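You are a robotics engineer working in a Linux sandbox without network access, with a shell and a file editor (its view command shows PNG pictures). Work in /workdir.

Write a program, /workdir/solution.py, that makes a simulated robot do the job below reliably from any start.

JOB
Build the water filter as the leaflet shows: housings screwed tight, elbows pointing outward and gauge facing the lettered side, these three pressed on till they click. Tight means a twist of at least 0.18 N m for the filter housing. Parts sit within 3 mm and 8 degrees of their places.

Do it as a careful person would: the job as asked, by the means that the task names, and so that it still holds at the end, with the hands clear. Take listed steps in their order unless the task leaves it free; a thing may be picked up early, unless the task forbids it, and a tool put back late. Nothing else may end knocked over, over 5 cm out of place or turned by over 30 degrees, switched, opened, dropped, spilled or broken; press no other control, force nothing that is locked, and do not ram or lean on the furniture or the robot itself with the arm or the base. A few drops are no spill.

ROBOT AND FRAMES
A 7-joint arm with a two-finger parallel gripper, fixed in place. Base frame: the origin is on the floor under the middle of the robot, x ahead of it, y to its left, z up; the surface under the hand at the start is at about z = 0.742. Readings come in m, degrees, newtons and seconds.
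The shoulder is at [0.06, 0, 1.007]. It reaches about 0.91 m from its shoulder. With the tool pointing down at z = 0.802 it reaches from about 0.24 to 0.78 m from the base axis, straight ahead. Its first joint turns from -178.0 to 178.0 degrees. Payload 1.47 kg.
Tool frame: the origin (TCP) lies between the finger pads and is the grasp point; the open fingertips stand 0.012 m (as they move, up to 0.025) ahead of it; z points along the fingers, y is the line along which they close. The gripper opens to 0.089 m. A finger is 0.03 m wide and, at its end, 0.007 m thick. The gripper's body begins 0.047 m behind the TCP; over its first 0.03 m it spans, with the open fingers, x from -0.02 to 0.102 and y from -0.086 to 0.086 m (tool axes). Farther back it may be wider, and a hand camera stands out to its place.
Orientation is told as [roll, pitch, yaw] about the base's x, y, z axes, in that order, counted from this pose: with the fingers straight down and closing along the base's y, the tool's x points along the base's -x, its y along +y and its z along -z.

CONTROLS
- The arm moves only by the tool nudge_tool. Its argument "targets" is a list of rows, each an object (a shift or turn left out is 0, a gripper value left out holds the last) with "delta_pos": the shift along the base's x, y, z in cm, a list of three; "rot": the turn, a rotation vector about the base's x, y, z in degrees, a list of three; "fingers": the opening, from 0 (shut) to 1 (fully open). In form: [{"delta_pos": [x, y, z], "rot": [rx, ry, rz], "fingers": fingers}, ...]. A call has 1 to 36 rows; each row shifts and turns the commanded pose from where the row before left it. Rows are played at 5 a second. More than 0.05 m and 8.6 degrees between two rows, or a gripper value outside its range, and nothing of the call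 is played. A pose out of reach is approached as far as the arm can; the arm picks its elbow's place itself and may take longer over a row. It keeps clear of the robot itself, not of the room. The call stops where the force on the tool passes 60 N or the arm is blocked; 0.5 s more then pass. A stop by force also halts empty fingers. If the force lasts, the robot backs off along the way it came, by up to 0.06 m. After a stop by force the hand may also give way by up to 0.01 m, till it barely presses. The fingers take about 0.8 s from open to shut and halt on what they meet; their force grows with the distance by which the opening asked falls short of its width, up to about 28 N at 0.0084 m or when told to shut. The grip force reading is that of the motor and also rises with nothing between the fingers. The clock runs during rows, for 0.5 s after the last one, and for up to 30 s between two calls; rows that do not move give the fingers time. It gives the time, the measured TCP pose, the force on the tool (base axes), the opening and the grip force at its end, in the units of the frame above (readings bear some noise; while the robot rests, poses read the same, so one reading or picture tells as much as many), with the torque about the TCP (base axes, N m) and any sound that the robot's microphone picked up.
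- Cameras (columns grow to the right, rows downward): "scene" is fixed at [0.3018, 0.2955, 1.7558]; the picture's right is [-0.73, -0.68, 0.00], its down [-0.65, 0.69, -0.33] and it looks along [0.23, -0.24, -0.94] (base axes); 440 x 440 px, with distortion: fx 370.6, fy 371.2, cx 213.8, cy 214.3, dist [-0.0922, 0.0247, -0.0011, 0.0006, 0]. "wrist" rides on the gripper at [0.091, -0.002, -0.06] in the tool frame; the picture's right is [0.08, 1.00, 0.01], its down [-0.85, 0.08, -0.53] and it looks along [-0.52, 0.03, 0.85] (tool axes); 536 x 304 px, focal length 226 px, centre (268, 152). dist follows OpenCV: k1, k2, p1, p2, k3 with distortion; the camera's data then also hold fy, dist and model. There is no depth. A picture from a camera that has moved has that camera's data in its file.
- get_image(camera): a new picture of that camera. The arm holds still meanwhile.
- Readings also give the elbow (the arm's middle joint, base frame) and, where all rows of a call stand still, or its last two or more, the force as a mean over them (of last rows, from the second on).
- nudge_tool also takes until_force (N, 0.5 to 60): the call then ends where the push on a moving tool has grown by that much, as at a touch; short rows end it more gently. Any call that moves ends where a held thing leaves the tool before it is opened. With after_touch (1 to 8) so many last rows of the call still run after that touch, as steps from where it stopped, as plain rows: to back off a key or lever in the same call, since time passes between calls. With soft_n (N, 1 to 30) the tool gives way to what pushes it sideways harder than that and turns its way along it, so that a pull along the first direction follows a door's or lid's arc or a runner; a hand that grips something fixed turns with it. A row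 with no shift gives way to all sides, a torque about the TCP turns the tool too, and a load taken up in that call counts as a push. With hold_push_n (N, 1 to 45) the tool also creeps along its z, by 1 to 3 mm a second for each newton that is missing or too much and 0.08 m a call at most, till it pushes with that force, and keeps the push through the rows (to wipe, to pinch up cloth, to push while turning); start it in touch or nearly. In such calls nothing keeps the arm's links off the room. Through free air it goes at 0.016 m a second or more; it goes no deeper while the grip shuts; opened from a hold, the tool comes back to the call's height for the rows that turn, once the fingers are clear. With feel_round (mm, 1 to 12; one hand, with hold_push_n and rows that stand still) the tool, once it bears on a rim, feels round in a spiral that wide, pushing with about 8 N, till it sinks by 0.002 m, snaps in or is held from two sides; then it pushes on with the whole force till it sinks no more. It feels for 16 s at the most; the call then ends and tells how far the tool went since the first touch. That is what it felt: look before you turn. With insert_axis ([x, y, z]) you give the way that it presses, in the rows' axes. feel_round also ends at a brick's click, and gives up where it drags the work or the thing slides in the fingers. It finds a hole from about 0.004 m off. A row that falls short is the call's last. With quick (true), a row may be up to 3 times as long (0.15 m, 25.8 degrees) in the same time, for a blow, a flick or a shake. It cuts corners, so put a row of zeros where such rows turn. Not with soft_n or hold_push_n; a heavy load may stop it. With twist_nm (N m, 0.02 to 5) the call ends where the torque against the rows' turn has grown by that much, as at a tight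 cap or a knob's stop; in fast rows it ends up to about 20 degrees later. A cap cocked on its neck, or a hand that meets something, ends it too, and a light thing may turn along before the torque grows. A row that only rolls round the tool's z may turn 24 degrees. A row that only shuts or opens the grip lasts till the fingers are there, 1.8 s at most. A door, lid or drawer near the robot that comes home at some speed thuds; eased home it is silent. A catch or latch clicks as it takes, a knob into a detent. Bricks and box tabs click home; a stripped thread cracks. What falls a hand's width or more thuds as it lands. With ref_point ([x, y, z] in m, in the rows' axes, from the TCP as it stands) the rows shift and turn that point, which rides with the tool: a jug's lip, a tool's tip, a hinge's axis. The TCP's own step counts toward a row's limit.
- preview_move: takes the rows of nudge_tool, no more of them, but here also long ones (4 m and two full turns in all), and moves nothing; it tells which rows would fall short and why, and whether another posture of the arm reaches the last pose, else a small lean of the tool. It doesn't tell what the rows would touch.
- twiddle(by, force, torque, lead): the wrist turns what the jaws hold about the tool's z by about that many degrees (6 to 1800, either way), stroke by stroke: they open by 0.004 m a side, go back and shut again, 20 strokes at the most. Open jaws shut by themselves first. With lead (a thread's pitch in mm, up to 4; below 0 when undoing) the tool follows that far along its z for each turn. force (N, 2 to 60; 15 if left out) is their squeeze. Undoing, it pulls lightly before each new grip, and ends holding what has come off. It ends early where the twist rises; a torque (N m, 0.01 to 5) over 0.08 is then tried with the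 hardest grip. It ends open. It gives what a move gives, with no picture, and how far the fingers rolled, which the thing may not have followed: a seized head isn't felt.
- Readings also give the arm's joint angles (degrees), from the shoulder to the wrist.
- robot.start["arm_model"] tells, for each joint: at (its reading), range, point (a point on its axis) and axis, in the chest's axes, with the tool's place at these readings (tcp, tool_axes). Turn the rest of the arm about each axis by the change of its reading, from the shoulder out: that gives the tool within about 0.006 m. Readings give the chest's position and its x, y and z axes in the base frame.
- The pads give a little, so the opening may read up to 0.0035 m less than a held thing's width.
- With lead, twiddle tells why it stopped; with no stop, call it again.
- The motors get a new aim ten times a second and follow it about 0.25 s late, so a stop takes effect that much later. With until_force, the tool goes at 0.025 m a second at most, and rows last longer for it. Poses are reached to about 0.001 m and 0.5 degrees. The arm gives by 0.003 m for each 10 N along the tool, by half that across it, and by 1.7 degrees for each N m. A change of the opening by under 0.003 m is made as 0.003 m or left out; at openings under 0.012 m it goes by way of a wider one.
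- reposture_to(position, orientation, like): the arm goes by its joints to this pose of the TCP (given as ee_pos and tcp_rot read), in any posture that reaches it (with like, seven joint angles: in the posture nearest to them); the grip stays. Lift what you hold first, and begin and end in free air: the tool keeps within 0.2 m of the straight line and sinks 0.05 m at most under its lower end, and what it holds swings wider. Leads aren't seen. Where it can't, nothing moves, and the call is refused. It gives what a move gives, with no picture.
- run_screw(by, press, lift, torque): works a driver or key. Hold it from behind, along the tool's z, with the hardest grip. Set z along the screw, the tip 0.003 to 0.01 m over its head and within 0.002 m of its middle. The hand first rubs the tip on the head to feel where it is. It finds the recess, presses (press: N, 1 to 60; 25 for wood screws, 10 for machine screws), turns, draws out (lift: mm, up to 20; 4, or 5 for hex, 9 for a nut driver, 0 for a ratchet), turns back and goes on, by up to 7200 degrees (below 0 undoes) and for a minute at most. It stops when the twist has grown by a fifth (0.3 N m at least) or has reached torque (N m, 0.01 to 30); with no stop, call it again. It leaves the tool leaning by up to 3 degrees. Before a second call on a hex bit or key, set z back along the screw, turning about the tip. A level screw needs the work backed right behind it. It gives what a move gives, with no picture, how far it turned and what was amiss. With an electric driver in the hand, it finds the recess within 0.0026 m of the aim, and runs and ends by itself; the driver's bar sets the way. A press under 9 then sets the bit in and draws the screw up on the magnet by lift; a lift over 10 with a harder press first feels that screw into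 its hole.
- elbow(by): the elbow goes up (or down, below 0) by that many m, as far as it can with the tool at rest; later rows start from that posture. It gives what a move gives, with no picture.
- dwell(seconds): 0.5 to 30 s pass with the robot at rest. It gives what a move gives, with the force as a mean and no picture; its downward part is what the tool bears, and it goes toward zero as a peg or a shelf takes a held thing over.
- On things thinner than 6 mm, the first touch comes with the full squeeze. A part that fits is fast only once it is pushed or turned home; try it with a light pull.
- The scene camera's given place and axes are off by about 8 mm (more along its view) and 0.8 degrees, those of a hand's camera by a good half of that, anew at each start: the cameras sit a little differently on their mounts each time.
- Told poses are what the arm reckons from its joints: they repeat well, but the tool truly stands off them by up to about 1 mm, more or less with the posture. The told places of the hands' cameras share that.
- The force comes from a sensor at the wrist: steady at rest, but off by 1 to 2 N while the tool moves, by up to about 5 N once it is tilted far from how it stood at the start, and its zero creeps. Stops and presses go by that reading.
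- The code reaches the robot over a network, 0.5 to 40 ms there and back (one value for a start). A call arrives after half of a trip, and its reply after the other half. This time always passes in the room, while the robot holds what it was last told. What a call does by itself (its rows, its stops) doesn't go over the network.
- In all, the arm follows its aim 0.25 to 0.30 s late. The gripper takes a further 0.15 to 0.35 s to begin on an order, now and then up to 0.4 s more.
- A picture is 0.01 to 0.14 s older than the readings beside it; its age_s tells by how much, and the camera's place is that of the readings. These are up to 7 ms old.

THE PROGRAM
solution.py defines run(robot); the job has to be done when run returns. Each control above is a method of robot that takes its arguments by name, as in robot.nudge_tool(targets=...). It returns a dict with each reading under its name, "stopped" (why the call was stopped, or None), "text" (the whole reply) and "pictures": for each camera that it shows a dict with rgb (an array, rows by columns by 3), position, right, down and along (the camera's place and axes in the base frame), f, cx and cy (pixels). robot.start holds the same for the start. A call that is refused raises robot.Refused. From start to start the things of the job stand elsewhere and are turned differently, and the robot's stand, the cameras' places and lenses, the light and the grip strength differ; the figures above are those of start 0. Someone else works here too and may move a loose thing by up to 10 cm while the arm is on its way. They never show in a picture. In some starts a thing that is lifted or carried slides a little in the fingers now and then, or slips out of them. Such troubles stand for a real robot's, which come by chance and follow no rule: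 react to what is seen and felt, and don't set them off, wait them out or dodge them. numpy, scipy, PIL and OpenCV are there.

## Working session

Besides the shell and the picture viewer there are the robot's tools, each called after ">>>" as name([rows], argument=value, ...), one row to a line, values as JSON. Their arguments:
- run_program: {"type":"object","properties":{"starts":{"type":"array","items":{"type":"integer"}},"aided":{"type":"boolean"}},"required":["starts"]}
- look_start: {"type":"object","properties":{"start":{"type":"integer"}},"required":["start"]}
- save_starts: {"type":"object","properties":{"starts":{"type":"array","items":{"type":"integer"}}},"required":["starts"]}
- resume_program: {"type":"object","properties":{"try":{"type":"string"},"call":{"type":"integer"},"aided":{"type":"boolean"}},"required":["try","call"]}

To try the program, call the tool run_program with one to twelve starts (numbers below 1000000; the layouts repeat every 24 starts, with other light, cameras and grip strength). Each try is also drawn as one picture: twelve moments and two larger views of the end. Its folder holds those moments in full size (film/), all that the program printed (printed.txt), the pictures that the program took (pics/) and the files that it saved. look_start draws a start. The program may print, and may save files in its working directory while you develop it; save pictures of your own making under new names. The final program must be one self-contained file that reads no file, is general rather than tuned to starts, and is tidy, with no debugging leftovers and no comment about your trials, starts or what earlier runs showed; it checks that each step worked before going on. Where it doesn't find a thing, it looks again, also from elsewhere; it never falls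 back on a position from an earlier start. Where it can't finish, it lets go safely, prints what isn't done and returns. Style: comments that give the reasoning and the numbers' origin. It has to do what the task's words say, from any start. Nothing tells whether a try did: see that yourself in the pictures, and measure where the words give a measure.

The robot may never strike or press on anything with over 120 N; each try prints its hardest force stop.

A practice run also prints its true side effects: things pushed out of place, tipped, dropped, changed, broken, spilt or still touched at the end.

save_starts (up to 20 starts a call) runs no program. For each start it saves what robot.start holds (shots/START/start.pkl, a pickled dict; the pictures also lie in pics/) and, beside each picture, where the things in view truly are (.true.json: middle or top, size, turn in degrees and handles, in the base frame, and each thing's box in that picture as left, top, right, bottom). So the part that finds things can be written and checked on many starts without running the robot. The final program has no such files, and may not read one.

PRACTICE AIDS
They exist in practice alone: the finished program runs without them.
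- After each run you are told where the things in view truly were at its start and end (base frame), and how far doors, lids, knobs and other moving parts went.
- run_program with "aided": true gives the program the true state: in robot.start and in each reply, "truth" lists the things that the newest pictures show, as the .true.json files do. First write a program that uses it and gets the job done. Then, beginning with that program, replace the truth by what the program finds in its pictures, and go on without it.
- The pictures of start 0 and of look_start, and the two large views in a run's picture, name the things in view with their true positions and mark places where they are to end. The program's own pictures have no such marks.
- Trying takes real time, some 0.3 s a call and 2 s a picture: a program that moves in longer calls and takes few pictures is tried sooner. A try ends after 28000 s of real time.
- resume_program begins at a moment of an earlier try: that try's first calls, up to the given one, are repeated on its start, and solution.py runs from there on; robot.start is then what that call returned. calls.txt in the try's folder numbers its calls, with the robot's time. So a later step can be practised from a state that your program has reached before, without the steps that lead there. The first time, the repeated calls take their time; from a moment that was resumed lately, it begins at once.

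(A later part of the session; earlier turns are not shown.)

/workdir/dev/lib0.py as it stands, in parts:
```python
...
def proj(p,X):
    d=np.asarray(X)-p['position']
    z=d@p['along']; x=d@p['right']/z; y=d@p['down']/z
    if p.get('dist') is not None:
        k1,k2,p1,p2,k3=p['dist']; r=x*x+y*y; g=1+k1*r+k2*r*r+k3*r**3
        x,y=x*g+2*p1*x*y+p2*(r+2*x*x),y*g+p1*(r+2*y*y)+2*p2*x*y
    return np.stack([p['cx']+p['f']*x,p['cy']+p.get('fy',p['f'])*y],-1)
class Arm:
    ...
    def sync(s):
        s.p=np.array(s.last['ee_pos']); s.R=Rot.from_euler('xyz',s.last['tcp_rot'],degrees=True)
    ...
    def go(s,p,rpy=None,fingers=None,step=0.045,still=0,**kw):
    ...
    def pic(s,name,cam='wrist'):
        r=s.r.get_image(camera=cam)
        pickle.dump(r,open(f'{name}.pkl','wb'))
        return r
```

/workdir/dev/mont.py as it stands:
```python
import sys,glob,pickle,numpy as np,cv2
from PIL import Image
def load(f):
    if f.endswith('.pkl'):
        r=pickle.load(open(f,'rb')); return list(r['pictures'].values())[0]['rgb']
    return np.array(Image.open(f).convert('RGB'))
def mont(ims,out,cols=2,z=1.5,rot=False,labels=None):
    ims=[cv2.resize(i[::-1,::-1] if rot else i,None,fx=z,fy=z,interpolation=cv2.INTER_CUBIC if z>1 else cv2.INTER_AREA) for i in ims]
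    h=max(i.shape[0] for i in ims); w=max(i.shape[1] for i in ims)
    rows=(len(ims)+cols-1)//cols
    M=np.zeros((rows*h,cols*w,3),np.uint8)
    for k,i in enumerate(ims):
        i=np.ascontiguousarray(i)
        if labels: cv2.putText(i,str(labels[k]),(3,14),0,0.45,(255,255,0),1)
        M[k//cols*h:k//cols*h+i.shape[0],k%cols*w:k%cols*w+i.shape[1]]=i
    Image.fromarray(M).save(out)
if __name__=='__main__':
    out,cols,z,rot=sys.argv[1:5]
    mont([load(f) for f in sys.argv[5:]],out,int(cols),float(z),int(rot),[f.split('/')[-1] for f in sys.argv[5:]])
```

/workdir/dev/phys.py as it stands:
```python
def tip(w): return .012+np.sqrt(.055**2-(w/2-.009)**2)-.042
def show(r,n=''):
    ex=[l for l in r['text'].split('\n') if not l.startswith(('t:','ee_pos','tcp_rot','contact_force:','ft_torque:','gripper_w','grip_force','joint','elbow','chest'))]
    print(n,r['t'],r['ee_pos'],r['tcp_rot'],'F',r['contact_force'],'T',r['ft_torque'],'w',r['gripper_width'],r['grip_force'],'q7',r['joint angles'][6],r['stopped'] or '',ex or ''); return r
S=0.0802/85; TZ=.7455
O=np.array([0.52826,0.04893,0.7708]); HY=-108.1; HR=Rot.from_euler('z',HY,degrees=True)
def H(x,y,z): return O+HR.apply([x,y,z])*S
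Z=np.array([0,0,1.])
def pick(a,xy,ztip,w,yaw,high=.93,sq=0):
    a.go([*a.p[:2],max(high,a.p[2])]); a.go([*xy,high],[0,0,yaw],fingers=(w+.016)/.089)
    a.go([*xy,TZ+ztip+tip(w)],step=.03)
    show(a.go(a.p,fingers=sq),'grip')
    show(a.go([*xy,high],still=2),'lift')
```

View /workdir/tmp/m.png

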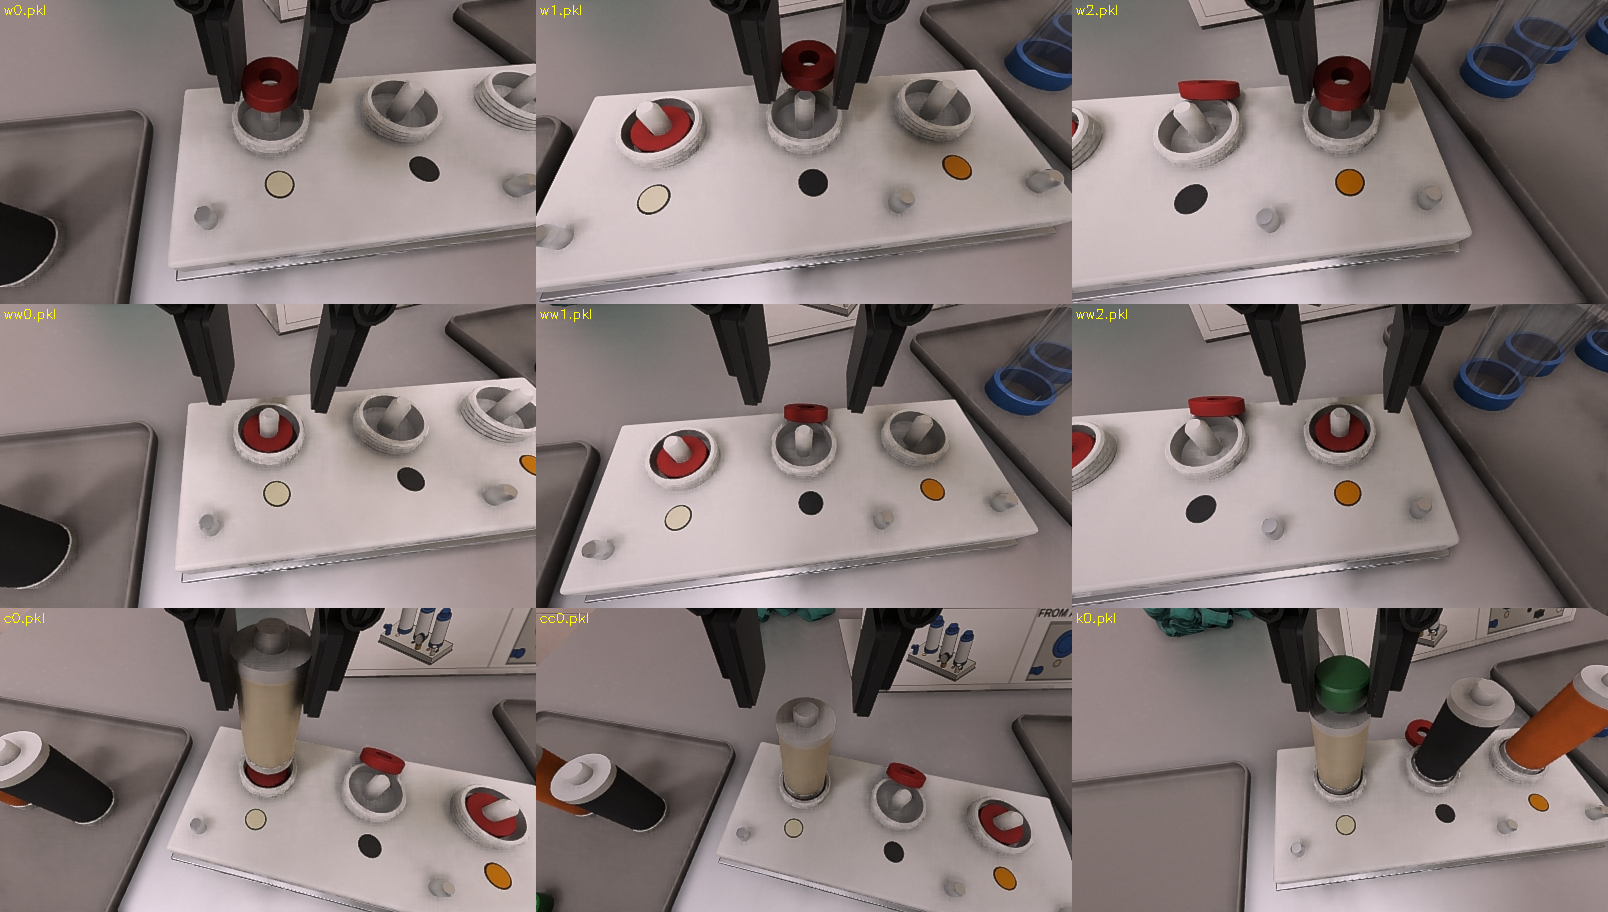

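```bash
cd /workdir
sed -i 's/r\[.stopped.\] or ..,ex or ..)/[e[:260] for e in ex if not e.startswith("mean")] or "")/' dev/phys.py
cat dev/lib0.py dev/phys.py > solution.py; cat >> solution.py <<'EOF'
def tr(r,names):
    for t in r['truth']:
        if any(n in t['name'] for n in names): print('   ',t['name'],t['centre'],t['foot_top_z'],t['yaw'],t['tilt'])
def run(robot):
    a=Arm(robot) if 'ee_pos' in robot.start else None
    if a is None:
        robot.start=robot.dwell(seconds=.5); a=Arm(robot)
    zt=.114;w=.035;k=0
    pick(a,(.5532,-.1955),zt,w,-20,1.05)
    a.go(H(85*(k-1),41.5,0)*[1,1,0]+1.05*Z); a.go(H(85*(k-1),41.5,120)+(zt+tip(w))*Z); a.pic(f'h{k}')
    show(a.go(H(85*(k-1),41.5,18)+(zt+tip(w))*Z,step=.005,until_force=4),'down'); a.pic(f'hh{k}')
    show(a.go(H(85*(k-1),41.5,0)+(zt+tip(w))*Z,step=.002,until_force=4),'down')
    show(a.go(a.p,still=3,hold_push_n=5),'push')
    for i in range(9):
        r=show(robot.nudge_tool(targets=[dict(rot=[0,0,-8])]*4,hold_push_n=5,twist_nm=.25),'turn')
        if r['stopped']: break
    tr(a.pic('s','scene'),['head','housing'])
    show(robot.twiddle(by=720,force=25,torque=.25,lead=3),'twiddle')
    tr(a.pic('s','scene'),['head','housing']); a.pic('e')
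EOF
```

```text
(no output)
```

>>> resume_program(try="005_start0", call=119, aided=true)

```text
start 0: the program ran to its end; ended at 243 s after 25 calls; force stops 0; side effects: the hand isn't clear of filter housing; picture: runs/006_start0/film.png
truly, at the start (base frame, m): filter head middle [0.55, 0.042, 0.769], turned -108.0 degrees; seat washer middle [0.449, 0.433, 0.75], turned -41.0 degrees; end cap middle [0.549, 0.438, 0.752], turned 29.0 degrees; sediment cartridge middle [0.598, 0.399, 0.79], turned -73.0 degrees; seat washer middle [0.435, 0.383, 0.75], turned 31.0 degrees; end cap middle [0.513, 0.329, 0.752], turned 12.0 degrees; carbon cartridge middle [0.584, 0.261, 0.79], turned -106.0 degrees; seat washer middle [0.416, 0.289, 0.75], turned -171.0 degrees; end cap middle [0.485, 0.269, 0.752], turned 19.0 degrees; softener cartridge middle [0.603, 0.318, 0.79], turned 103.0 degrees; inlet elbow middle [0.408, -0.203, 0.762], turned -170.0 degrees; outlet elbow middle [0.382, -0.31, 0.762], turned -136.0 degrees; filter housing middle [0.553, -0.195, 0.809], turned 63.0 degrees; pressure gauge middle [0.457, -0.261, 0.773], turned -153.0 degrees; filter housing middle [0.57, -0.268, 0.809], turned 112.0 degrees; filter housing middle [0.538, -0.35, 0.809], turned 125.0 degrees
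truly, at the end (base frame, m): filter head middle [0.538, 0.049, 0.769], turned -117.0 degrees; end cap middle [0.515, -0.03, 0.867], turned 20.0 degrees; sediment cartridge middle [0.59, 0.112, 0.824], turned -82.0 degrees; seat washer middle [0.584, 0.02, 0.776], turned -10.0 degrees; end cap middle [0.552, 0.041, 0.864], turned 3.0 degrees; carbon cartridge middle [0.552, 0.041, 0.821], turned -115.0 degrees; softener cartridge middle [0.515, -0.03, 0.824], turned 93.0 degrees; filter housing middle [0.59, 0.112, 0.835], turned -43.0 degrees; pressure gauge middle [0.457, -0.261, 0.773], turned -153.0 degrees; filter housing middle [0.57, -0.268, 0.809], turned 112.0 degrees; filter housing middle [0.538, -0.35, 0.809], turned 125.0 degrees; parts tray middle [0.551, 0.355, 0.749], turned -106.0 degrees; water filter leaflet middle [0.821, -0.184, 0.874], turned -93.0 degrees; parts tray middle [0.506, -0.259, 0.749], turned -97.0 degrees
, 0.2] T [0.07, -0.14, 0.0] w 0.0352 27.9 q7 -170.9 
lift 169.5 [0.5539, -0.1965, 1.0491] [-0.2, 0.5, -19.7] F [-0.5, -0.1, -0.8] T [0.02, -0.06, -0.01] w 0.0352 27.9 q7 -175.8 
down 176.8 [0.5908, 0.1129, 0.9256] [-0.1, 0.2, -19.8] F [-1.0, -0.3, -0.9] T [0.04, -0.15, 0.0] w 0.0352 28.1 q7 -135.2 
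down 179.0 [0.5909, 0.1129, 0.9156] [-0.1, 0.3, -19.8] F [-0.2, -0.3, 0.4] T [0.04, -0.05, 0.0] w 0.0352 28.3 q7 -134.7 ["stopped in row 8: the force on the tool changed by as much as was asked; the commanded pose now lies on the row's line, as far along as the tool got"]
push 180.3 [0.591, 0.1129, 0.9156] [-0.2, 0.3, -19.8] F [-1.7, -1.0, 4.2] T [0.06, 0.0, 0.01] w 0.0352 27.9 q7 -134.7 
turn 181.7 [0.5908, 0.1125, 0.9154] [-0.2, 0.3, -51.9] F [-3.2, -0.6, 4.2] T [-0.01, -0.11, 0.02] w 0.0352 28.4 q7 -105.0 
turn 183.1 [0.5905, 0.1122, 0.9152] [-0.2, 0.3, -83.8] F [-2.3, -1.1, 4.0] T [0.06, -0.04, 0.02] w 0.0352 28.1 q7 -75.0 
turn 184.4 [0.5902, 0.1122, 0.915] [-0.2, 0.2, -115.9] F [-5.9, -1.1, 3.4] T [0.08, -0.16, 0.01] w 0.0352 28.3 q7 -44.6 
turn 185.8 [0.59, 0.1125, 0.9148] [-0.3, 0.1, -148.0] F [-5.7, -1.2, 3.8] T [0.04, -0.08, 0.02] w 0.0352 27.7 q7 -13.8 
turn 187.1 [0.5896, 0.1132, 0.9146] [-0.2, 0.1, -179.9] F [-5.8, -0.4, 4.0] T [0.24, 0.02, 0.02] w 0.0352 27.8 q7 17.0 
turn 188.5 [0.5897, 0.1135, 0.9143] [-0.2, 0.1, 148.1] F [-4.1, 1.3, 2.6] T [0.0, -0.05, 0.01] w 0.0352 27.5 q7 48.0 
turn 189.8 [0.59, 0.1136, 0.9139] [-0.2, 0.0, 116.3] F [-4.2, 0.9, 2.9] T [0.1, -0.06, 0.02] w 0.0352 28.1 q7 78.9 
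turn 191.2 [0.5904, 0.1137, 0.9136] [-0.2, 0.0, 83.9] F [-3.4, 0.5, 2.6] T [0.06, -0.11, 0.01] w 0.0352 28.4 q7 110.4 
turn 192.6 [0.5908, 0.1135, 0.9133] [-0.2, 0.1, 52.1] F [-2.0, 2.0, 3.5] T [-0.03, -0.02, 0.02] w 0.0352 27.3 q7 141.2 
    filter head [0.549, 0.042, 0.769] [0.742, 0.796] -108.0 0
    filter housing [0.59, 0.113, 0.839] [0.776, 0.902] 134.0 0
    filter housing [0.57, -0.268, 0.809] [0.746, 0.872] 112.0 0
    filter housing [0.538, -0.35, 0.809] [0.746, 0.872] 125.0 0
twiddle 242.7 [0.5897, 0.1131, 0.9095] [0.6, -0.3, 110.4] F [-0.8, -0.6, 0.3] T [0.07, -0.12, 0.0] w 0.0525 0.2 q7 81.9 ['fingers rolled: 509.0', 'strokes: 5', 'stopped: the twist at the wrist rose to the torque asked for']
    filter head [0.538, 0.049, 0.769] [0.742, 0.796] -117.0 0
    filter housing [0.59, 0.112, 0.835] [0.772, 0.898] -43.0 0
    filter housing [0.57, -0.268, 0.809] [0.746, 0.872] 112.0 0
    filter housing [0.538, -0.35, 0.809] [0.746, 0.872] 125.0 0
```

```bash
cd /workdir; tail -7 runs/006_start0/calls.txt; cat >> dev/phys.py <<'EOF'
def tr(r,names):
    for t in r['truth']:
        if any(n in t['name'] for n in names): print('   ',t['name'],t['centre'],t['foot_top_z'],t['yaw'],t['tilt'])
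def arm(robot):
    if 'ee_pos' not in robot.start: robot.start=robot.dwell(seconds=.5)
    return Arm(robot)
EOF
cat dev/lib0.py dev/phys.py > solution.py; cat >> solution.py <<'EOF'
def run(robot):
    a=arm(robot)
    N=robot.nudge_tool
    def regrip():
        N(targets=[dict(fingers=.55)]); show(N(targets=[dict(rot=[0,0,24])]*12),'back'); show(N(targets=[dict(fingers=0)]),'grip')
    regrip()
    show(N(targets=[dict(rot=[0,0,-24])]*12,hold_push_n=5,twist_nm=.12),'fast')
    regrip()
    show(N(targets=[dict(rot=[0,0,-24])]*6,hold_push_n=20,twist_nm=.12),'fast')
    for i in range(30):
        r=N(targets=[dict(rot=[0,0,-6])],hold_push_n=20)
        print(r['tcp_rot'][2],r['ee_pos'][2],r['contact_force'],r['ft_torque'][2],r['stopped'],r.get('sound'))
        if abs(r['ft_torque'][2])>1.2: break
    print(r['text'])
    tr(a.pic('s','scene'),['head','housing'])
EOF
```

```text
138 189.8 s nudge_tool
139 191.2 s nudge_tool
140 192.6 s nudge_tool
141 192.6 s get_image
142 242.7 s twiddle
143 242.7 s get_image
144 242.7 s get_image
```

>>> resume_program(try="006_start0", call=140, aided=true)

```text
start 0: the program ran to its end; ended at 234 s after 39 calls; force stops 0; side effects: filter housing is still touched; picture: runs/007_start0/film.png
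truly, at the start (base frame, m): filter head middle [0.55, 0.042, 0.769], turned -108.0 degrees; seat washer middle [0.449, 0.433, 0.75], turned -41.0 degrees; end cap middle [0.549, 0.438, 0.752], turned 29.0 degrees; sediment cartridge middle [0.598, 0.399, 0.79], turned -73.0 degrees; seat washer middle [0.435, 0.383, 0.75], turned 31.0 degrees; end cap middle [0.513, 0.329, 0.752], turned 12.0 degrees; carbon cartridge middle [0.584, 0.261, 0.79], turned -106.0 degrees; seat washer middle [0.416, 0.289, 0.75], turned -171.0 degrees; end cap middle [0.485, 0.269, 0.752], turned 19.0 degrees; softener cartridge middle [0.603, 0.318, 0.79], turned 103.0 degrees; inlet elbow middle [0.408, -0.203, 0.762], turned -170.0 degrees; outlet elbow middle [0.382, -0.31, 0.762], turned -136.0 degrees; filter housing middle [0.553, -0.195, 0.809], turned 63.0 degrees; pressure gauge middle [0.457, -0.261, 0.773], turned -153.0 degrees; filter housing middle [0.57, -0.268, 0.809], turned 112.0 degrees; filter housing middle [0.538, -0.35, 0.809], turned 125.0 degrees
truly, at the end (base frame, m): filter head middle [0.538, 0.069, 0.769], turned -129.0 degrees; end cap middle [0.5, -0.004, 0.867], turned 9.0 degrees; sediment cartridge middle [0.602, 0.121, 0.824], turned -94.0 degrees; end cap middle [0.551, 0.059, 0.864], turned -9.0 degrees; carbon cartridge middle [0.552, 0.058, 0.821], turned -127.0 degrees; softener cartridge middle [0.5, -0.004, 0.824], turned 82.0 degrees; filter housing middle [0.602, 0.121, 0.835], turned -56.0 degrees; pressure gauge middle [0.457, -0.261, 0.773], turned -153.0 degrees; filter housing middle [0.57, -0.268, 0.809], turned 112.0 degrees; filter housing middle [0.538, -0.35, 0.809], turned 125.0 degrees; parts tray middle [0.552, 0.356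, 0.749], turned -106.0 degrees; water filter leaflet middle [0.821, -0.184, 0.874], turned -93.0 degrees; parts tray middle [0.506, -0.259, 0.749], turned -97.0 degrees
.2] T [-0.03, -0.05, 0.01] w 0.0352 27.9 q7 140.6 
back 206.9 [0.5907, 0.1128, 0.9071] [-0.2, 0.6, -19.8] F [-0.6, -0.1, 0.1] T [0.02, -0.09, -0.01] w 0.0483 0.1 q7 -137.8 
grip 208.8 [0.5914, 0.1127, 0.9094] [0.0, 0.2, -19.9] F [-1.9, -0.6, 3.8] T [0.03, -0.04, -0.01] w 0.0349 27.7 q7 -137.9 
fast 211.3 [0.59, 0.1124, 0.9084] [-0.1, 0.0, -163.5] F [-12.2, -3.0, 19.0] T [0.04, 0.23, 0.01] w 0.0349 27.6 q7 -0.7 
-170.0 0.9084 [-12.3, -3.1, 19.6] 0.02 None None
-175.6 0.9082 [-11.9, -3.1, 19.2] -0.02 None None
178.4 0.9082 [-11.9, -2.2, 19.8] 0.01 None None
172.4 0.9081 [-11.9, -2.1, 20.0] 0.02 None None
166.1 0.908 [-11.8, -2.3, 20.3] -0.01 None None
160.2 0.9079 [-11.1, -1.5, 18.6] 0.01 None None
154.3 0.9079 [-11.6, -2.2, 20.0] 0.0 None None
148.3 0.9078 [-11.8, -1.7, 20.1] 0.0 None None
142.1 0.9078 [-11.7, -2.1, 19.9] -0.01 None None
136.3 0.9078 [-11.6, -1.6, 19.7] 0.0 None None
130.4 0.9077 [-10.3, -0.8, 19.2] -0.01 None None
124.3 0.9076 [-9.8, -0.8, 19.1] 0.01 None None
118.4 0.9076 [-10.2, 0.1, 19.7] 0.04 None None
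112.6 0.9075 [-10.2, -0.4, 19.6] 0.09 None None
106.6 0.9075 [-9.2, -0.6, 18.5] 0.13 None None
100.7 0.9074 [-9.8, -1.5, 20.4] 0.15 None None
95.5 0.9073 [-6.4, -0.4, 18.5] 0.75 None None
89.3 0.9074 [-6.7, -2.2, 19.9] 0.67 None None
83.4 0.9072 [-7.7, -4.1, 20.3] 0.65 None None
77.2 0.9076 [-9.0, -4.4, 20.6] 0.55 None None
71.1 0.9074 [-6.7, -2.7, 19.7] 0.49 None None
65.2 0.9076 [-8.3, -3.4, 20.3] 0.61 None None
59.7 0.9075 [-7.1, -0.7, 19.5] 0.81 None None
53.7 0.9073 [-6.1, 0.5, 18.4] 0.67 None None
47.9 0.9073 [-6.6, 1.2, 19.0] 0.77 None None
41.9 0.9071 [-6.6, 0.4, 19.0] 0.72 None None
35.6 0.9071 [-9.6, 0.6, 21.6] 0.72 None None
29.5 0.9071 [-6.9, 1.0, 19.5] 0.57 None None
23.2 0.9071 [-7.4, 0.3, 19.5] 0.5 None None
17.9 0.9074 [-6.5, 1.9, 18.5] 0.85 None None
t: 234.1
ee_pos: [0.5928, 0.1172, 0.9074]
tcp_rot: [0.1, -0.7, 17.9]
contact_force: [-6.5, 1.9, 18.5]
ft_torque: [0.02, -0.11, 0.85]
gripper_width: 0.0346
grip_force: 27.4
joint angles: [19.2, 17.3, -7.6, 105.3, 2.9, 56.9, 172.5]
elbow: [0.1909, 0.0379, 1.2709]
joints allow a turn about the tool's z of: [0.0, -360.0]
chest position: [-0.0004, -0.0, 1.007]
chest axes: [[1.0, 0.0, 0.0005], [0.0, 1.0, 0.0], [-0.0005, 0.0, 1.0]]
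    filter head [0.538, 0.069, 0.769] [0.742, 0.796] -129.0 0
    filter housing [0.602, 0.121, 0.835] [0.772, 0.898] -56.0 0
    filter housing [0.57, -0.268, 0.809] [0.746, 0.872] 112.0 0
    filter housing [0.538, -0.35, 0.809] [0.746, 0.872] 125.0 0
```

```bash
cd /workdir
head -4 runs/007_start0/printed.txt | cut -c1-200
cat dev/lib0.py dev/phys.py > solution.py; cat >> solution.py <<'EOF'
def run(robot):
    a=arm(robot)
    N=robot.nudge_tool
    def u(d): return np.array([np.cos(np.radians(d)),np.sin(np.radians(d)),0])
    jobs=[('blue',np.array([.4037,-.2034,0])+.0047*u(10),.012,.029,-80,H(-123.5-5,-15.7,0)),
          ('gauge',np.array([.4567,-.2612,0]),.024,.037,-63,H(42.5,-17.7,0)),
          ('white',np.array([.382,-.31,0]),.012,.029,134,H(123.5+5,-15.7,0))]
    for n,p,zt,w,yaw,q in jobs:
        a.go([.42,-.15,1.0],[0,0,-90])
        pick(a,p[:2],zt,w,yaw,.93); a.pic(n+'0')
        a.go([.42,-.15,.95],[0,0,-90])
        a.go(q*[1,1,0]+.95*Z,[0,0,-18.1]); show(a.go(q+(.02+zt+tip(w))*Z)); a.sync(); a.go(q+(.016+zt+tip(w))*Z,[0,0,-18.1]);a.pic(n+'1')
        z0=(q+(zt+tip(w))*Z)[2]; print('home z',z0)
        show(a.go(q+(-.002+zt+tip(w))*Z,step=.002,until_force=4),'down')
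        if n!='white':
          for i in range(14):
            r=show(N(targets=[dict(delta_pos=[0,0,-.15] if n=='blue' else [-.05,0,-.15])]))
            if r['contact_force'][2]>42: break
        else:
            show(N(targets=[{}]*10,hold_push_n=42,soft_n=3))
        r=a.pic(n+'2')
        show(N(targets=[dict(delta_pos=[0,0,.5])]*3)); show(N(targets=[dict(fingers=(w+.01)/.089)])); a.last=show(N(targets=[dict(delta_pos=[0,0,3])]*4)); a.sync()
        tr(a.pic(n+'3'),['head','elbow','gauge'])
EOF
cat > dev/ortho.py <<'EOF'
import sys; sys.path.insert(0,'dev')
from lib0 import *
from mont import mont
ims=[]
for i in range(12):
    s=pickle.load(open(f'shots/{i}/start.pkl','rb')); T=json.load(open(f'shots/{i}/pics/000_scene.true.json'))['things']
    z=[t for t in T if t['name']=='filter head'][0]['foot_top_z'][0]
    xs=np.arange(1.0,.2,-.003); ys=np.arange(.7,-.7,-.003)
    G=np.stack(np.broadcast_arrays(xs[:,None],ys[None],z),-1); uv=proj(s['pictures']['scene'],G).astype(np.float32)
    im=cv2.remap(s['pictures']['scene']['rgb'],uv[...,0],uv[...,1],cv2.INTER_CUBIC)
    for t in T:
        c=(int((.7-t['centre'][1])/.003),int((1-t['centre'][0])/.003)); cv2.circle(im,c,2,(255,255,0),-1)
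        if 'elbow' in t['name'] or 'gauge' in t['name']: cv2.circle(im,c,int(.11/.003),(255,255,0),1)
    ims.append(im)
mont(ims,'tmp/m.png',4,1,labels=list(range(12)))
EOF
python3 dev/ortho.py
```

```text
back 197.1 [0.5913, 0.1127, 0.9116] [-0.1, 0.2, -19.8] F [-0.9, -0.4, 0.6] T [0.06, -0.14, -0.01] w 0.0493 0.0 q7 -136.7 
grip 199.0 [0.5914, 0.1126, 0.9117] [0.0, 0.3, -19.7] F [0.2, 0.3, 0.9] T [0.07, -0.08, -0.01] w 0.0352 28.5 q7 -136.8 
fast 202.4 [0.5912, 0.1138, 0.9093] [-0.1, 0.1, 51.8] F [-0.8, 2.5, 3.2] T [-0.03, -0.05, 0.01] w 0.0352 27.9 q7 140.6 
back 206.9 [0.5907, 0.1128, 0.9071] [-0.2, 0.6, -19.8] F [-0.6, -0.1, 0.1] T [0.02, -0.09, -0.01] w 0.0483 0.1 q7 -137.8 
```

>>> resume_program(try="005_start0", call=119, aided=true)

```text
start 0: the program ran to its end; ended at 256 s after 83 calls; force stops 0; side effects: none; picture: runs/008_start0/film.png
truly, at the start (base frame, m): filter head middle [0.55, 0.042, 0.769], turned -108.0 degrees; seat washer middle [0.449, 0.433, 0.75], turned -41.0 degrees; end cap middle [0.549, 0.438, 0.752], turned 29.0 degrees; sediment cartridge middle [0.598, 0.399, 0.79], turned -73.0 degrees; seat washer middle [0.435, 0.383, 0.75], turned 31.0 degrees; end cap middle [0.513, 0.329, 0.752], turned 12.0 degrees; carbon cartridge middle [0.584, 0.261, 0.79], turned -106.0 degrees; seat washer middle [0.416, 0.289, 0.75], turned -171.0 degrees; end cap middle [0.485, 0.269, 0.752], turned 19.0 degrees; softener cartridge middle [0.603, 0.318, 0.79], turned 103.0 degrees; inlet elbow middle [0.408, -0.203, 0.762], turned -170.0 degrees; outlet elbow middle [0.382, -0.31, 0.762], turned -136.0 degrees; filter housing middle [0.553, -0.195, 0.809], turned 63.0 degrees; pressure gauge middle [0.457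, -0.261, 0.773], turned -153.0 degrees; filter housing middle [0.57, -0.268, 0.809], turned 112.0 degrees; filter housing middle [0.538, -0.35, 0.809], turned 125.0 degrees
truly, at the end (base frame, m): filter head middle [0.541, 0.042, 0.769], turned -111.0 degrees; end cap middle [0.526, -0.039, 0.867], turned 27.0 degrees; sediment cartridge middle [0.586, 0.111, 0.824], turned -76.0 degrees; seat washer middle [0.59, 0.019, 0.776], turned -4.0 degrees; end cap middle [0.556, 0.037, 0.864], turned 9.0 degrees; carbon cartridge middle [0.556, 0.036, 0.821], turned -109.0 degrees; end cap middle [0.585, 0.111, 0.867], turned 17.0 degrees; softener cartridge middle [0.527, -0.038, 0.824], turned 100.0 degrees; inlet elbow middle [0.549, 0.169, 0.787], turned -112.0 degrees; outlet elbow middle [0.489, -0.064, 0.781], turned 75.0 degrees; filter housing middle [0.553, -0.195, 0.809], turned 63.0 degrees; pressure gauge middle [0.489, 0.019, 0.8], turned -110.0 degrees; filter housing middle [0.57, -0.268, 0.809], turned 112.0 degrees; filter housing middle [0.538, -0.35, 0.809], turned 125.0 degrees; parts tray middle [0.506, -0.259, 0.749], turned -97.0 degrees; water filter leaflet middle [0.821, -0.184, 0.874], turned -93.0 degrees
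8.6 [0.5, 0.0157, 0.82] [0.5, -0.7, -18.4] F [-3.2, -0.8, 24.3] T [0.05, -0.1, -0.01] w 0.0371 28.0 q7 -159.5 
 219.4 [0.4999, 0.0157, 0.8185] [0.6, -0.8, -18.4] F [-2.8, 0.4, 25.0] T [0.03, -0.13, -0.01] w 0.0368 28.1 q7 -159.6 
 220.1 [0.5002, 0.0157, 0.8171] [0.6, -0.8, -18.4] F [-2.4, 0.8, 25.0] T [0.0, -0.05, -0.01] w 0.0368 27.4 q7 -159.6 
 220.9 [0.5004, 0.0158, 0.8157] [0.6, -0.9, -18.5] F [-1.8, -0.5, 25.2] T [0.0, -0.06, -0.01] w 0.0368 27.5 q7 -159.5 
 221.6 [0.5003, 0.016, 0.8151] [0.6, -0.9, -18.4] F [-0.5, 0.5, 25.2] T [0.02, -0.04, -0.01] w 0.0368 27.8 q7 -159.6 
 222.8 [0.4948, 0.0162, 0.8156] [0.4, -0.2, -18.4] F [3.9, 0.6, 0.6] T [0.04, -0.21, -0.01] w 0.0368 26.9 q7 -159.5 
 224.4 [0.4947, 0.0162, 0.8154] [0.4, -0.2, -18.4] F [-0.6, -0.2, 0.0] T [0.05, -0.08, 0.0] w 0.0464 0.1 q7 -159.6 
 225.8 [0.4928, 0.0159, 0.9355] [0.0, 0.0, -18.4] F [-0.2, -0.4, 1.0] T [0.06, -0.06, -0.01] w 0.0464 0.0 q7 -159.7 
    filter head [0.545, 0.042, 0.769] [0.742, 0.796] -109.0 0
    inlet elbow [0.55, 0.169, 0.787] [0.772, 0.803] -110.0 0
    pressure gauge [0.495, 0.016, 0.8] [0.773, 0.828] -108.0 0
grip 235.8 [0.3819, -0.3098, 0.7815] [0.0, 0.2, 134.1] F [-0.4, -0.4, 0.4] T [0.04, -0.04, 0.0] w 0.0285 28.2 q7 -1.3 
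lift 237.5 [0.3818, -0.3096, 0.9294] [0.0, 0.2, 134.1] F [-0.6, -0.5, 0.0] T [0.06, -0.08, -0.01] w 0.0285 28.1 q7 2.3 
 246.6 [0.4772, -0.0622, 0.8274] [0.0, 0.4, -18.2] F [-0.7, -0.2, 0.1] T [0.03, -0.09, -0.01] w 0.0285 27.7 q7 -170.8 
home z 0.8075243090408641
down 248.8 [0.4761, -0.0614, 0.8197] [0.2, -0.2, -17.7] F [-0.7, -0.7, 1.2] T [0.09, -0.08, 0.0] w 0.0285 28.2 q7 -171.4 ["stopped in row 4: the force on the tool changed by as much as was asked; the commanded pose now lies on the row's line, as far along as the tool got"]
 251.3 [0.4829, -0.0644, 0.7966] [0.2, -0.1, -17.8] F [-6.5, 0.1, 40.8] T [0.16, 0.24, 0.03] w 0.0285 27.8 q7 -172.3 
 252.5 [0.4821, -0.0642, 0.7964] [0.1, 0.0, -17.8] F [5.1, -1.8, 10.1] T [0.14, -0.36, -0.12] w 0.0285 28.3 q7 -172.0 
 254.3 [0.4825, -0.0641, 0.7964] [0.1, 0.0, -17.8] F [-0.6, -0.7, 0.3] T [0.11, -0.06, 0.0] w 0.0387 0.1 q7 -172.0 
 256.4 [0.4752, -0.0618, 0.9088] [-0.2, 0.8, -17.9] F [-0.3, -0.2, 0.3] T [0.02, -0.04, 0.01] w 0.0387 0.1 q7 -170.2 
    filter head [0.541, 0.042, 0.769] [0.742, 0.796] -111.0 0
    inlet elbow [0.549, 0.169, 0.787] [0.772, 0.803] -112.0 0
    outlet elbow [0.489, -0.064, 0.781] [0.769, 0.792] 75.0 90
    pressure gauge [0.489, 0.019, 0.8] [0.773, 0.828] -110.0 0
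```

View /workdir/tmp/m.png

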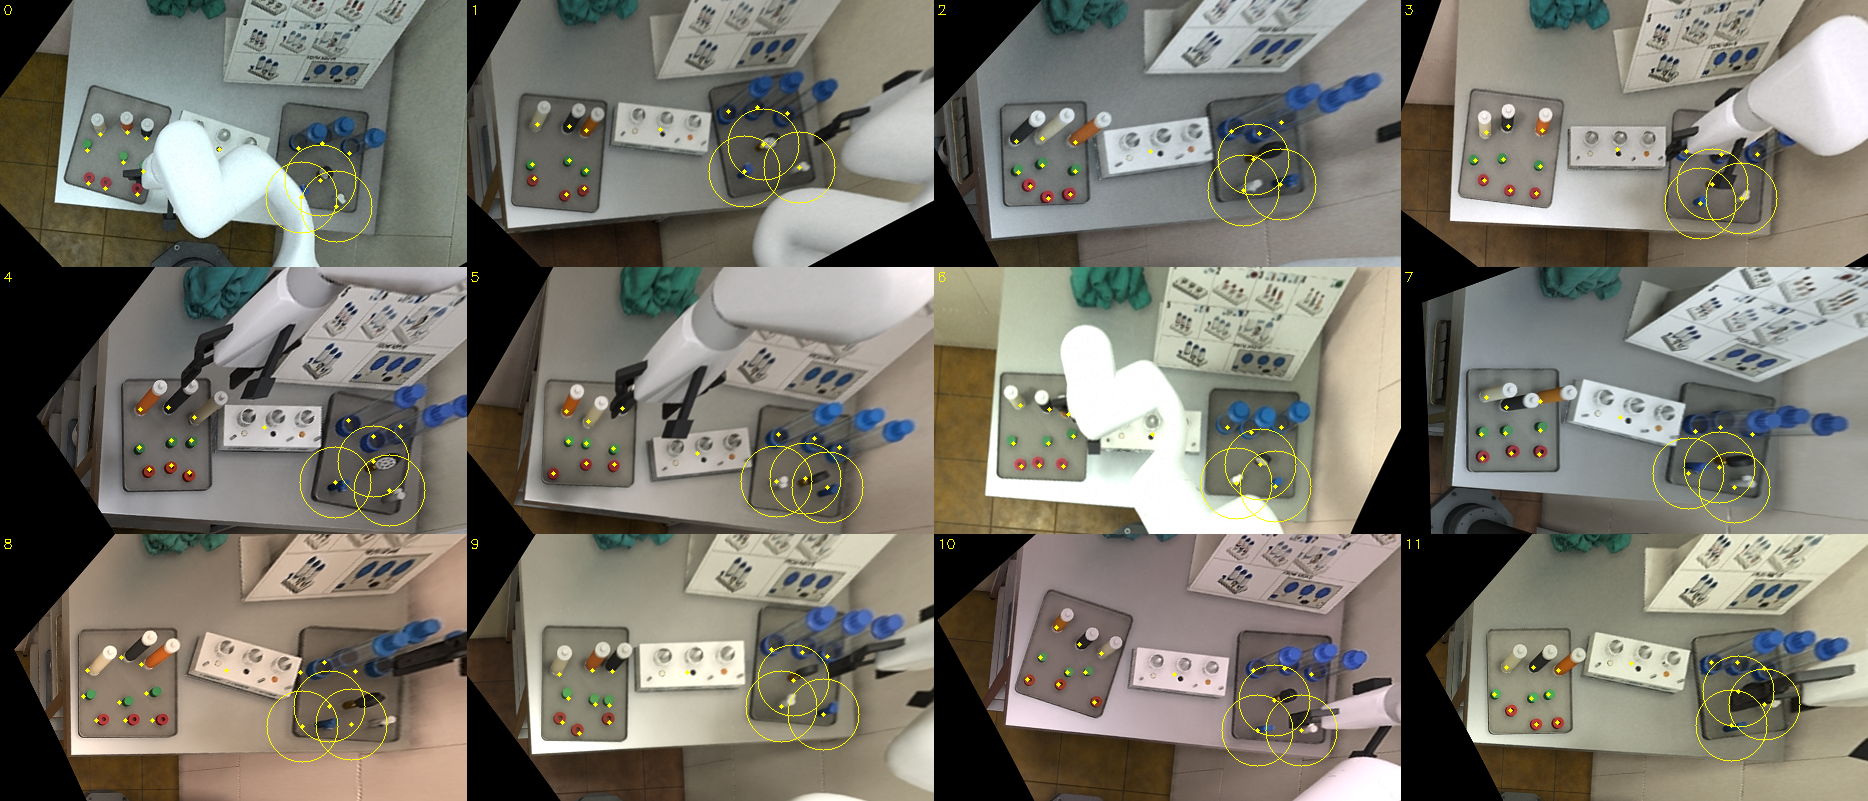

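```bash
cd /workdir; sed -e 's/ T \[[^]]*\]//; s/q7 [-0-9.]*//' runs/008_start0/printed.txt | cut -c1-140 | head -42; python3 dev/mont.py tmp/m.png 3 1 1 runs/008_start0/{blue1,blue2,blue3,gauge1,gauge2,white1}.pkl
```

```text
grip 168.9 [0.4091, -0.2034, 0.7814] [-0.2, 0.1, -79.8] F [-0.8, 0.1, 0.7] w 0.0285 27.9  
lift 170.7 [0.409, -0.2038, 0.9287] [-0.1, 0.3, -79.8] F [-0.6, -0.6, 0.0] w 0.0285 27.6  
 175.3 [0.5517, 0.1675, 0.8262] [0.0, 0.3, -17.8] F [-1.1, -0.2, -0.4] w 0.0285 28.0  
home z 0.8075243090408641
down 178.7 [0.5524, 0.1684, 0.8085] [-0.1, 0.1, -18.3] F [-0.1, -1.3, 1.3] w 0.0285 27.6  ["stopped in row 10: the force on the tool changed
 179.4 [0.5524, 0.1684, 0.8085] [-0.1, 0.1, -18.3] F [-1.2, -0.7, 3.0] w 0.0285 27.7  
 180.2 [0.5526, 0.1685, 0.8085] [-0.2, 0.1, -18.4] F [-2.5, -1.5, 6.7] w 0.0285 28.2  
 181.0 [0.5527, 0.1685, 0.8084] [-0.2, 0.1, -18.4] F [-3.9, -2.1, 8.8] w 0.0285 28.5  
 181.7 [0.5528, 0.1684, 0.8084] [-0.3, 0.1, -18.4] F [-5.8, -2.8, 12.6] w 0.0285 28.2  
 182.5 [0.5528, 0.1685, 0.8084] [-0.4, 0.0, -18.4] F [-5.9, -4.1, 14.0] w 0.0285 27.5  
 183.2 [0.5529, 0.1685, 0.8083] [-0.4, 0.0, -18.4] F [-7.4, -4.8, 18.1] w 0.0285 28.0  
 184.0 [0.5529, 0.1685, 0.8083] [-0.4, 0.0, -18.4] F [-8.4, -4.7, 20.1] w 0.0285 27.9  
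 184.8 [0.5529, 0.1686, 0.8083] [-0.5, 0.1, -18.4] F [-10.2, -5.5, 23.8] w 0.0285 28.0  
 185.5 [0.5529, 0.1686, 0.8083] [-0.5, 0.0, -18.4] F [-11.5, -6.1, 25.9] w 0.0285 28.0  
 186.3 [0.5529, 0.1686, 0.8083] [-0.5, 0.0, -18.4] F [-13.3, -6.6, 29.8] w 0.0285 27.9  
 187.0 [0.5529, 0.1687, 0.8083] [-0.5, 0.0, -18.4] F [-14.0, -6.7, 31.5] w 0.0285 27.9  
 187.8 [0.553, 0.1687, 0.8082] [-0.5, 0.0, -18.4] F [-15.9, -7.8, 34.9] w 0.0285 28.1  
 188.5 [0.5531, 0.1687, 0.8081] [-0.5, 0.0, -18.5] F [-16.6, -7.8, 37.1] w 0.0285 28.0  
 189.3 [0.5531, 0.1688, 0.8073] [-0.6, -0.1, -18.5] F [-16.7, -7.7, 37.3] w 0.0285 27.9  ['heard: snap']
 190.5 [0.5531, 0.1687, 0.8073] [-0.5, -0.1, -18.3] F [-3.5, -2.8, 10.3] w 0.0285 27.7  
 192.1 [0.5529, 0.1687, 0.8072] [-0.6, -0.3, -18.3] F [-0.4, -0.4, 0.5] w 0.039 0.2  
 193.4 [0.5519, 0.1688, 0.9226] [0.0, -0.1, -18.3] F [-0.4, 0.1, -0.1] w 0.039 0.0  
    filter head [0.55, 0.042, 0.769] [0.742, 0.796] -108.0 0
    inlet elbow [0.552, 0.169, 0.787] [0.772, 0.803] -108.0 0
    pressure gauge [0.457, -0.261, 0.773] [0.746, 0.801] -153.0 0
grip 201.2 [0.4568, -0.2608, 0.7936] [-0.2, 0.0, -62.9] F [-0.6, -0.3, 0.4] w 0.0371 27.9  
lift 202.9 [0.4566, -0.2605, 0.9298] [-0.2, 0.0, -62.9] F [-0.5, -0.3, 0.1] w 0.0371 27.4  
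 207.8 [0.5003, 0.0163, 0.8393] [-0.1, -0.2, -17.9] F [-1.1, -0.6, 0.4] w 0.0371 27.3  
home z 0.8189733329231275
down 211.0 [0.4997, 0.0155, 0.8209] [0.2, 0.3, -18.4] F [-0.6, -0.4, 1.1] w 0.0371 28.2  ["stopped in row 10: the force on the tool changed 
 211.8 [0.4998, 0.0155, 0.8208] [0.1, 0.3, -18.4] F [-0.9, -0.4, 2.8] w 0.0371 27.8  
 212.6 [0.4996, 0.0155, 0.8208] [0.1, 0.1, -18.4] F [0.0, -0.1, 6.1] w 0.0371 27.6  
 213.3 [0.4997, 0.0155, 0.8207] [0.1, 0.0, -18.4] F [-1.2, -0.7, 8.0] w 0.0371 28.1  
 214.1 [0.4998, 0.0157, 0.8207] [0.1, 0.0, -18.5] F [-1.8, -1.5, 11.7] w 0.0371 28.0  
 214.8 [0.4997, 0.0158, 0.8207] [0.2, -0.1, -18.4] F [-1.7, -0.4, 13.1] w 0.0371 27.6  
 215.6 [0.4998, 0.0158, 0.8206] [0.2, -0.1, -18.4] F [-3.3, -0.9, 17.5] w 0.0371 27.6  
 216.3 [0.4997, 0.0157, 0.8206] [0.2, -0.3, -18.4] F [-2.3, -0.4, 18.0] w 0.0371 28.0  
 217.1 [0.4998, 0.0158, 0.8204] [0.3, -0.4, -18.4] F [-3.5, -0.6, 21.5] w 0.0371 28.6  
 217.8 [0.5, 0.0156, 0.8202] [0.4, -0.5, -18.4] F [-3.3, 0.5, 23.3] w 0.0371 27.9  
 218.6 [0.5, 0.0157, 0.82] [0.5, -0.7, -18.4] F [-3.2, -0.8, 24.3] w 0.0371 28.0  
 219.4 [0.4999, 0.0157, 0.8185] [0.6, -0.8, -18.4] F [-2.8, 0.4, 25.0] w 0.0368 28.1  
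 220.1 [0.5002, 0.0157, 0.8171] [0.6, -0.8, -18.4] F [-2.4, 0.8, 25.0] w 0.0368 27.4  
```

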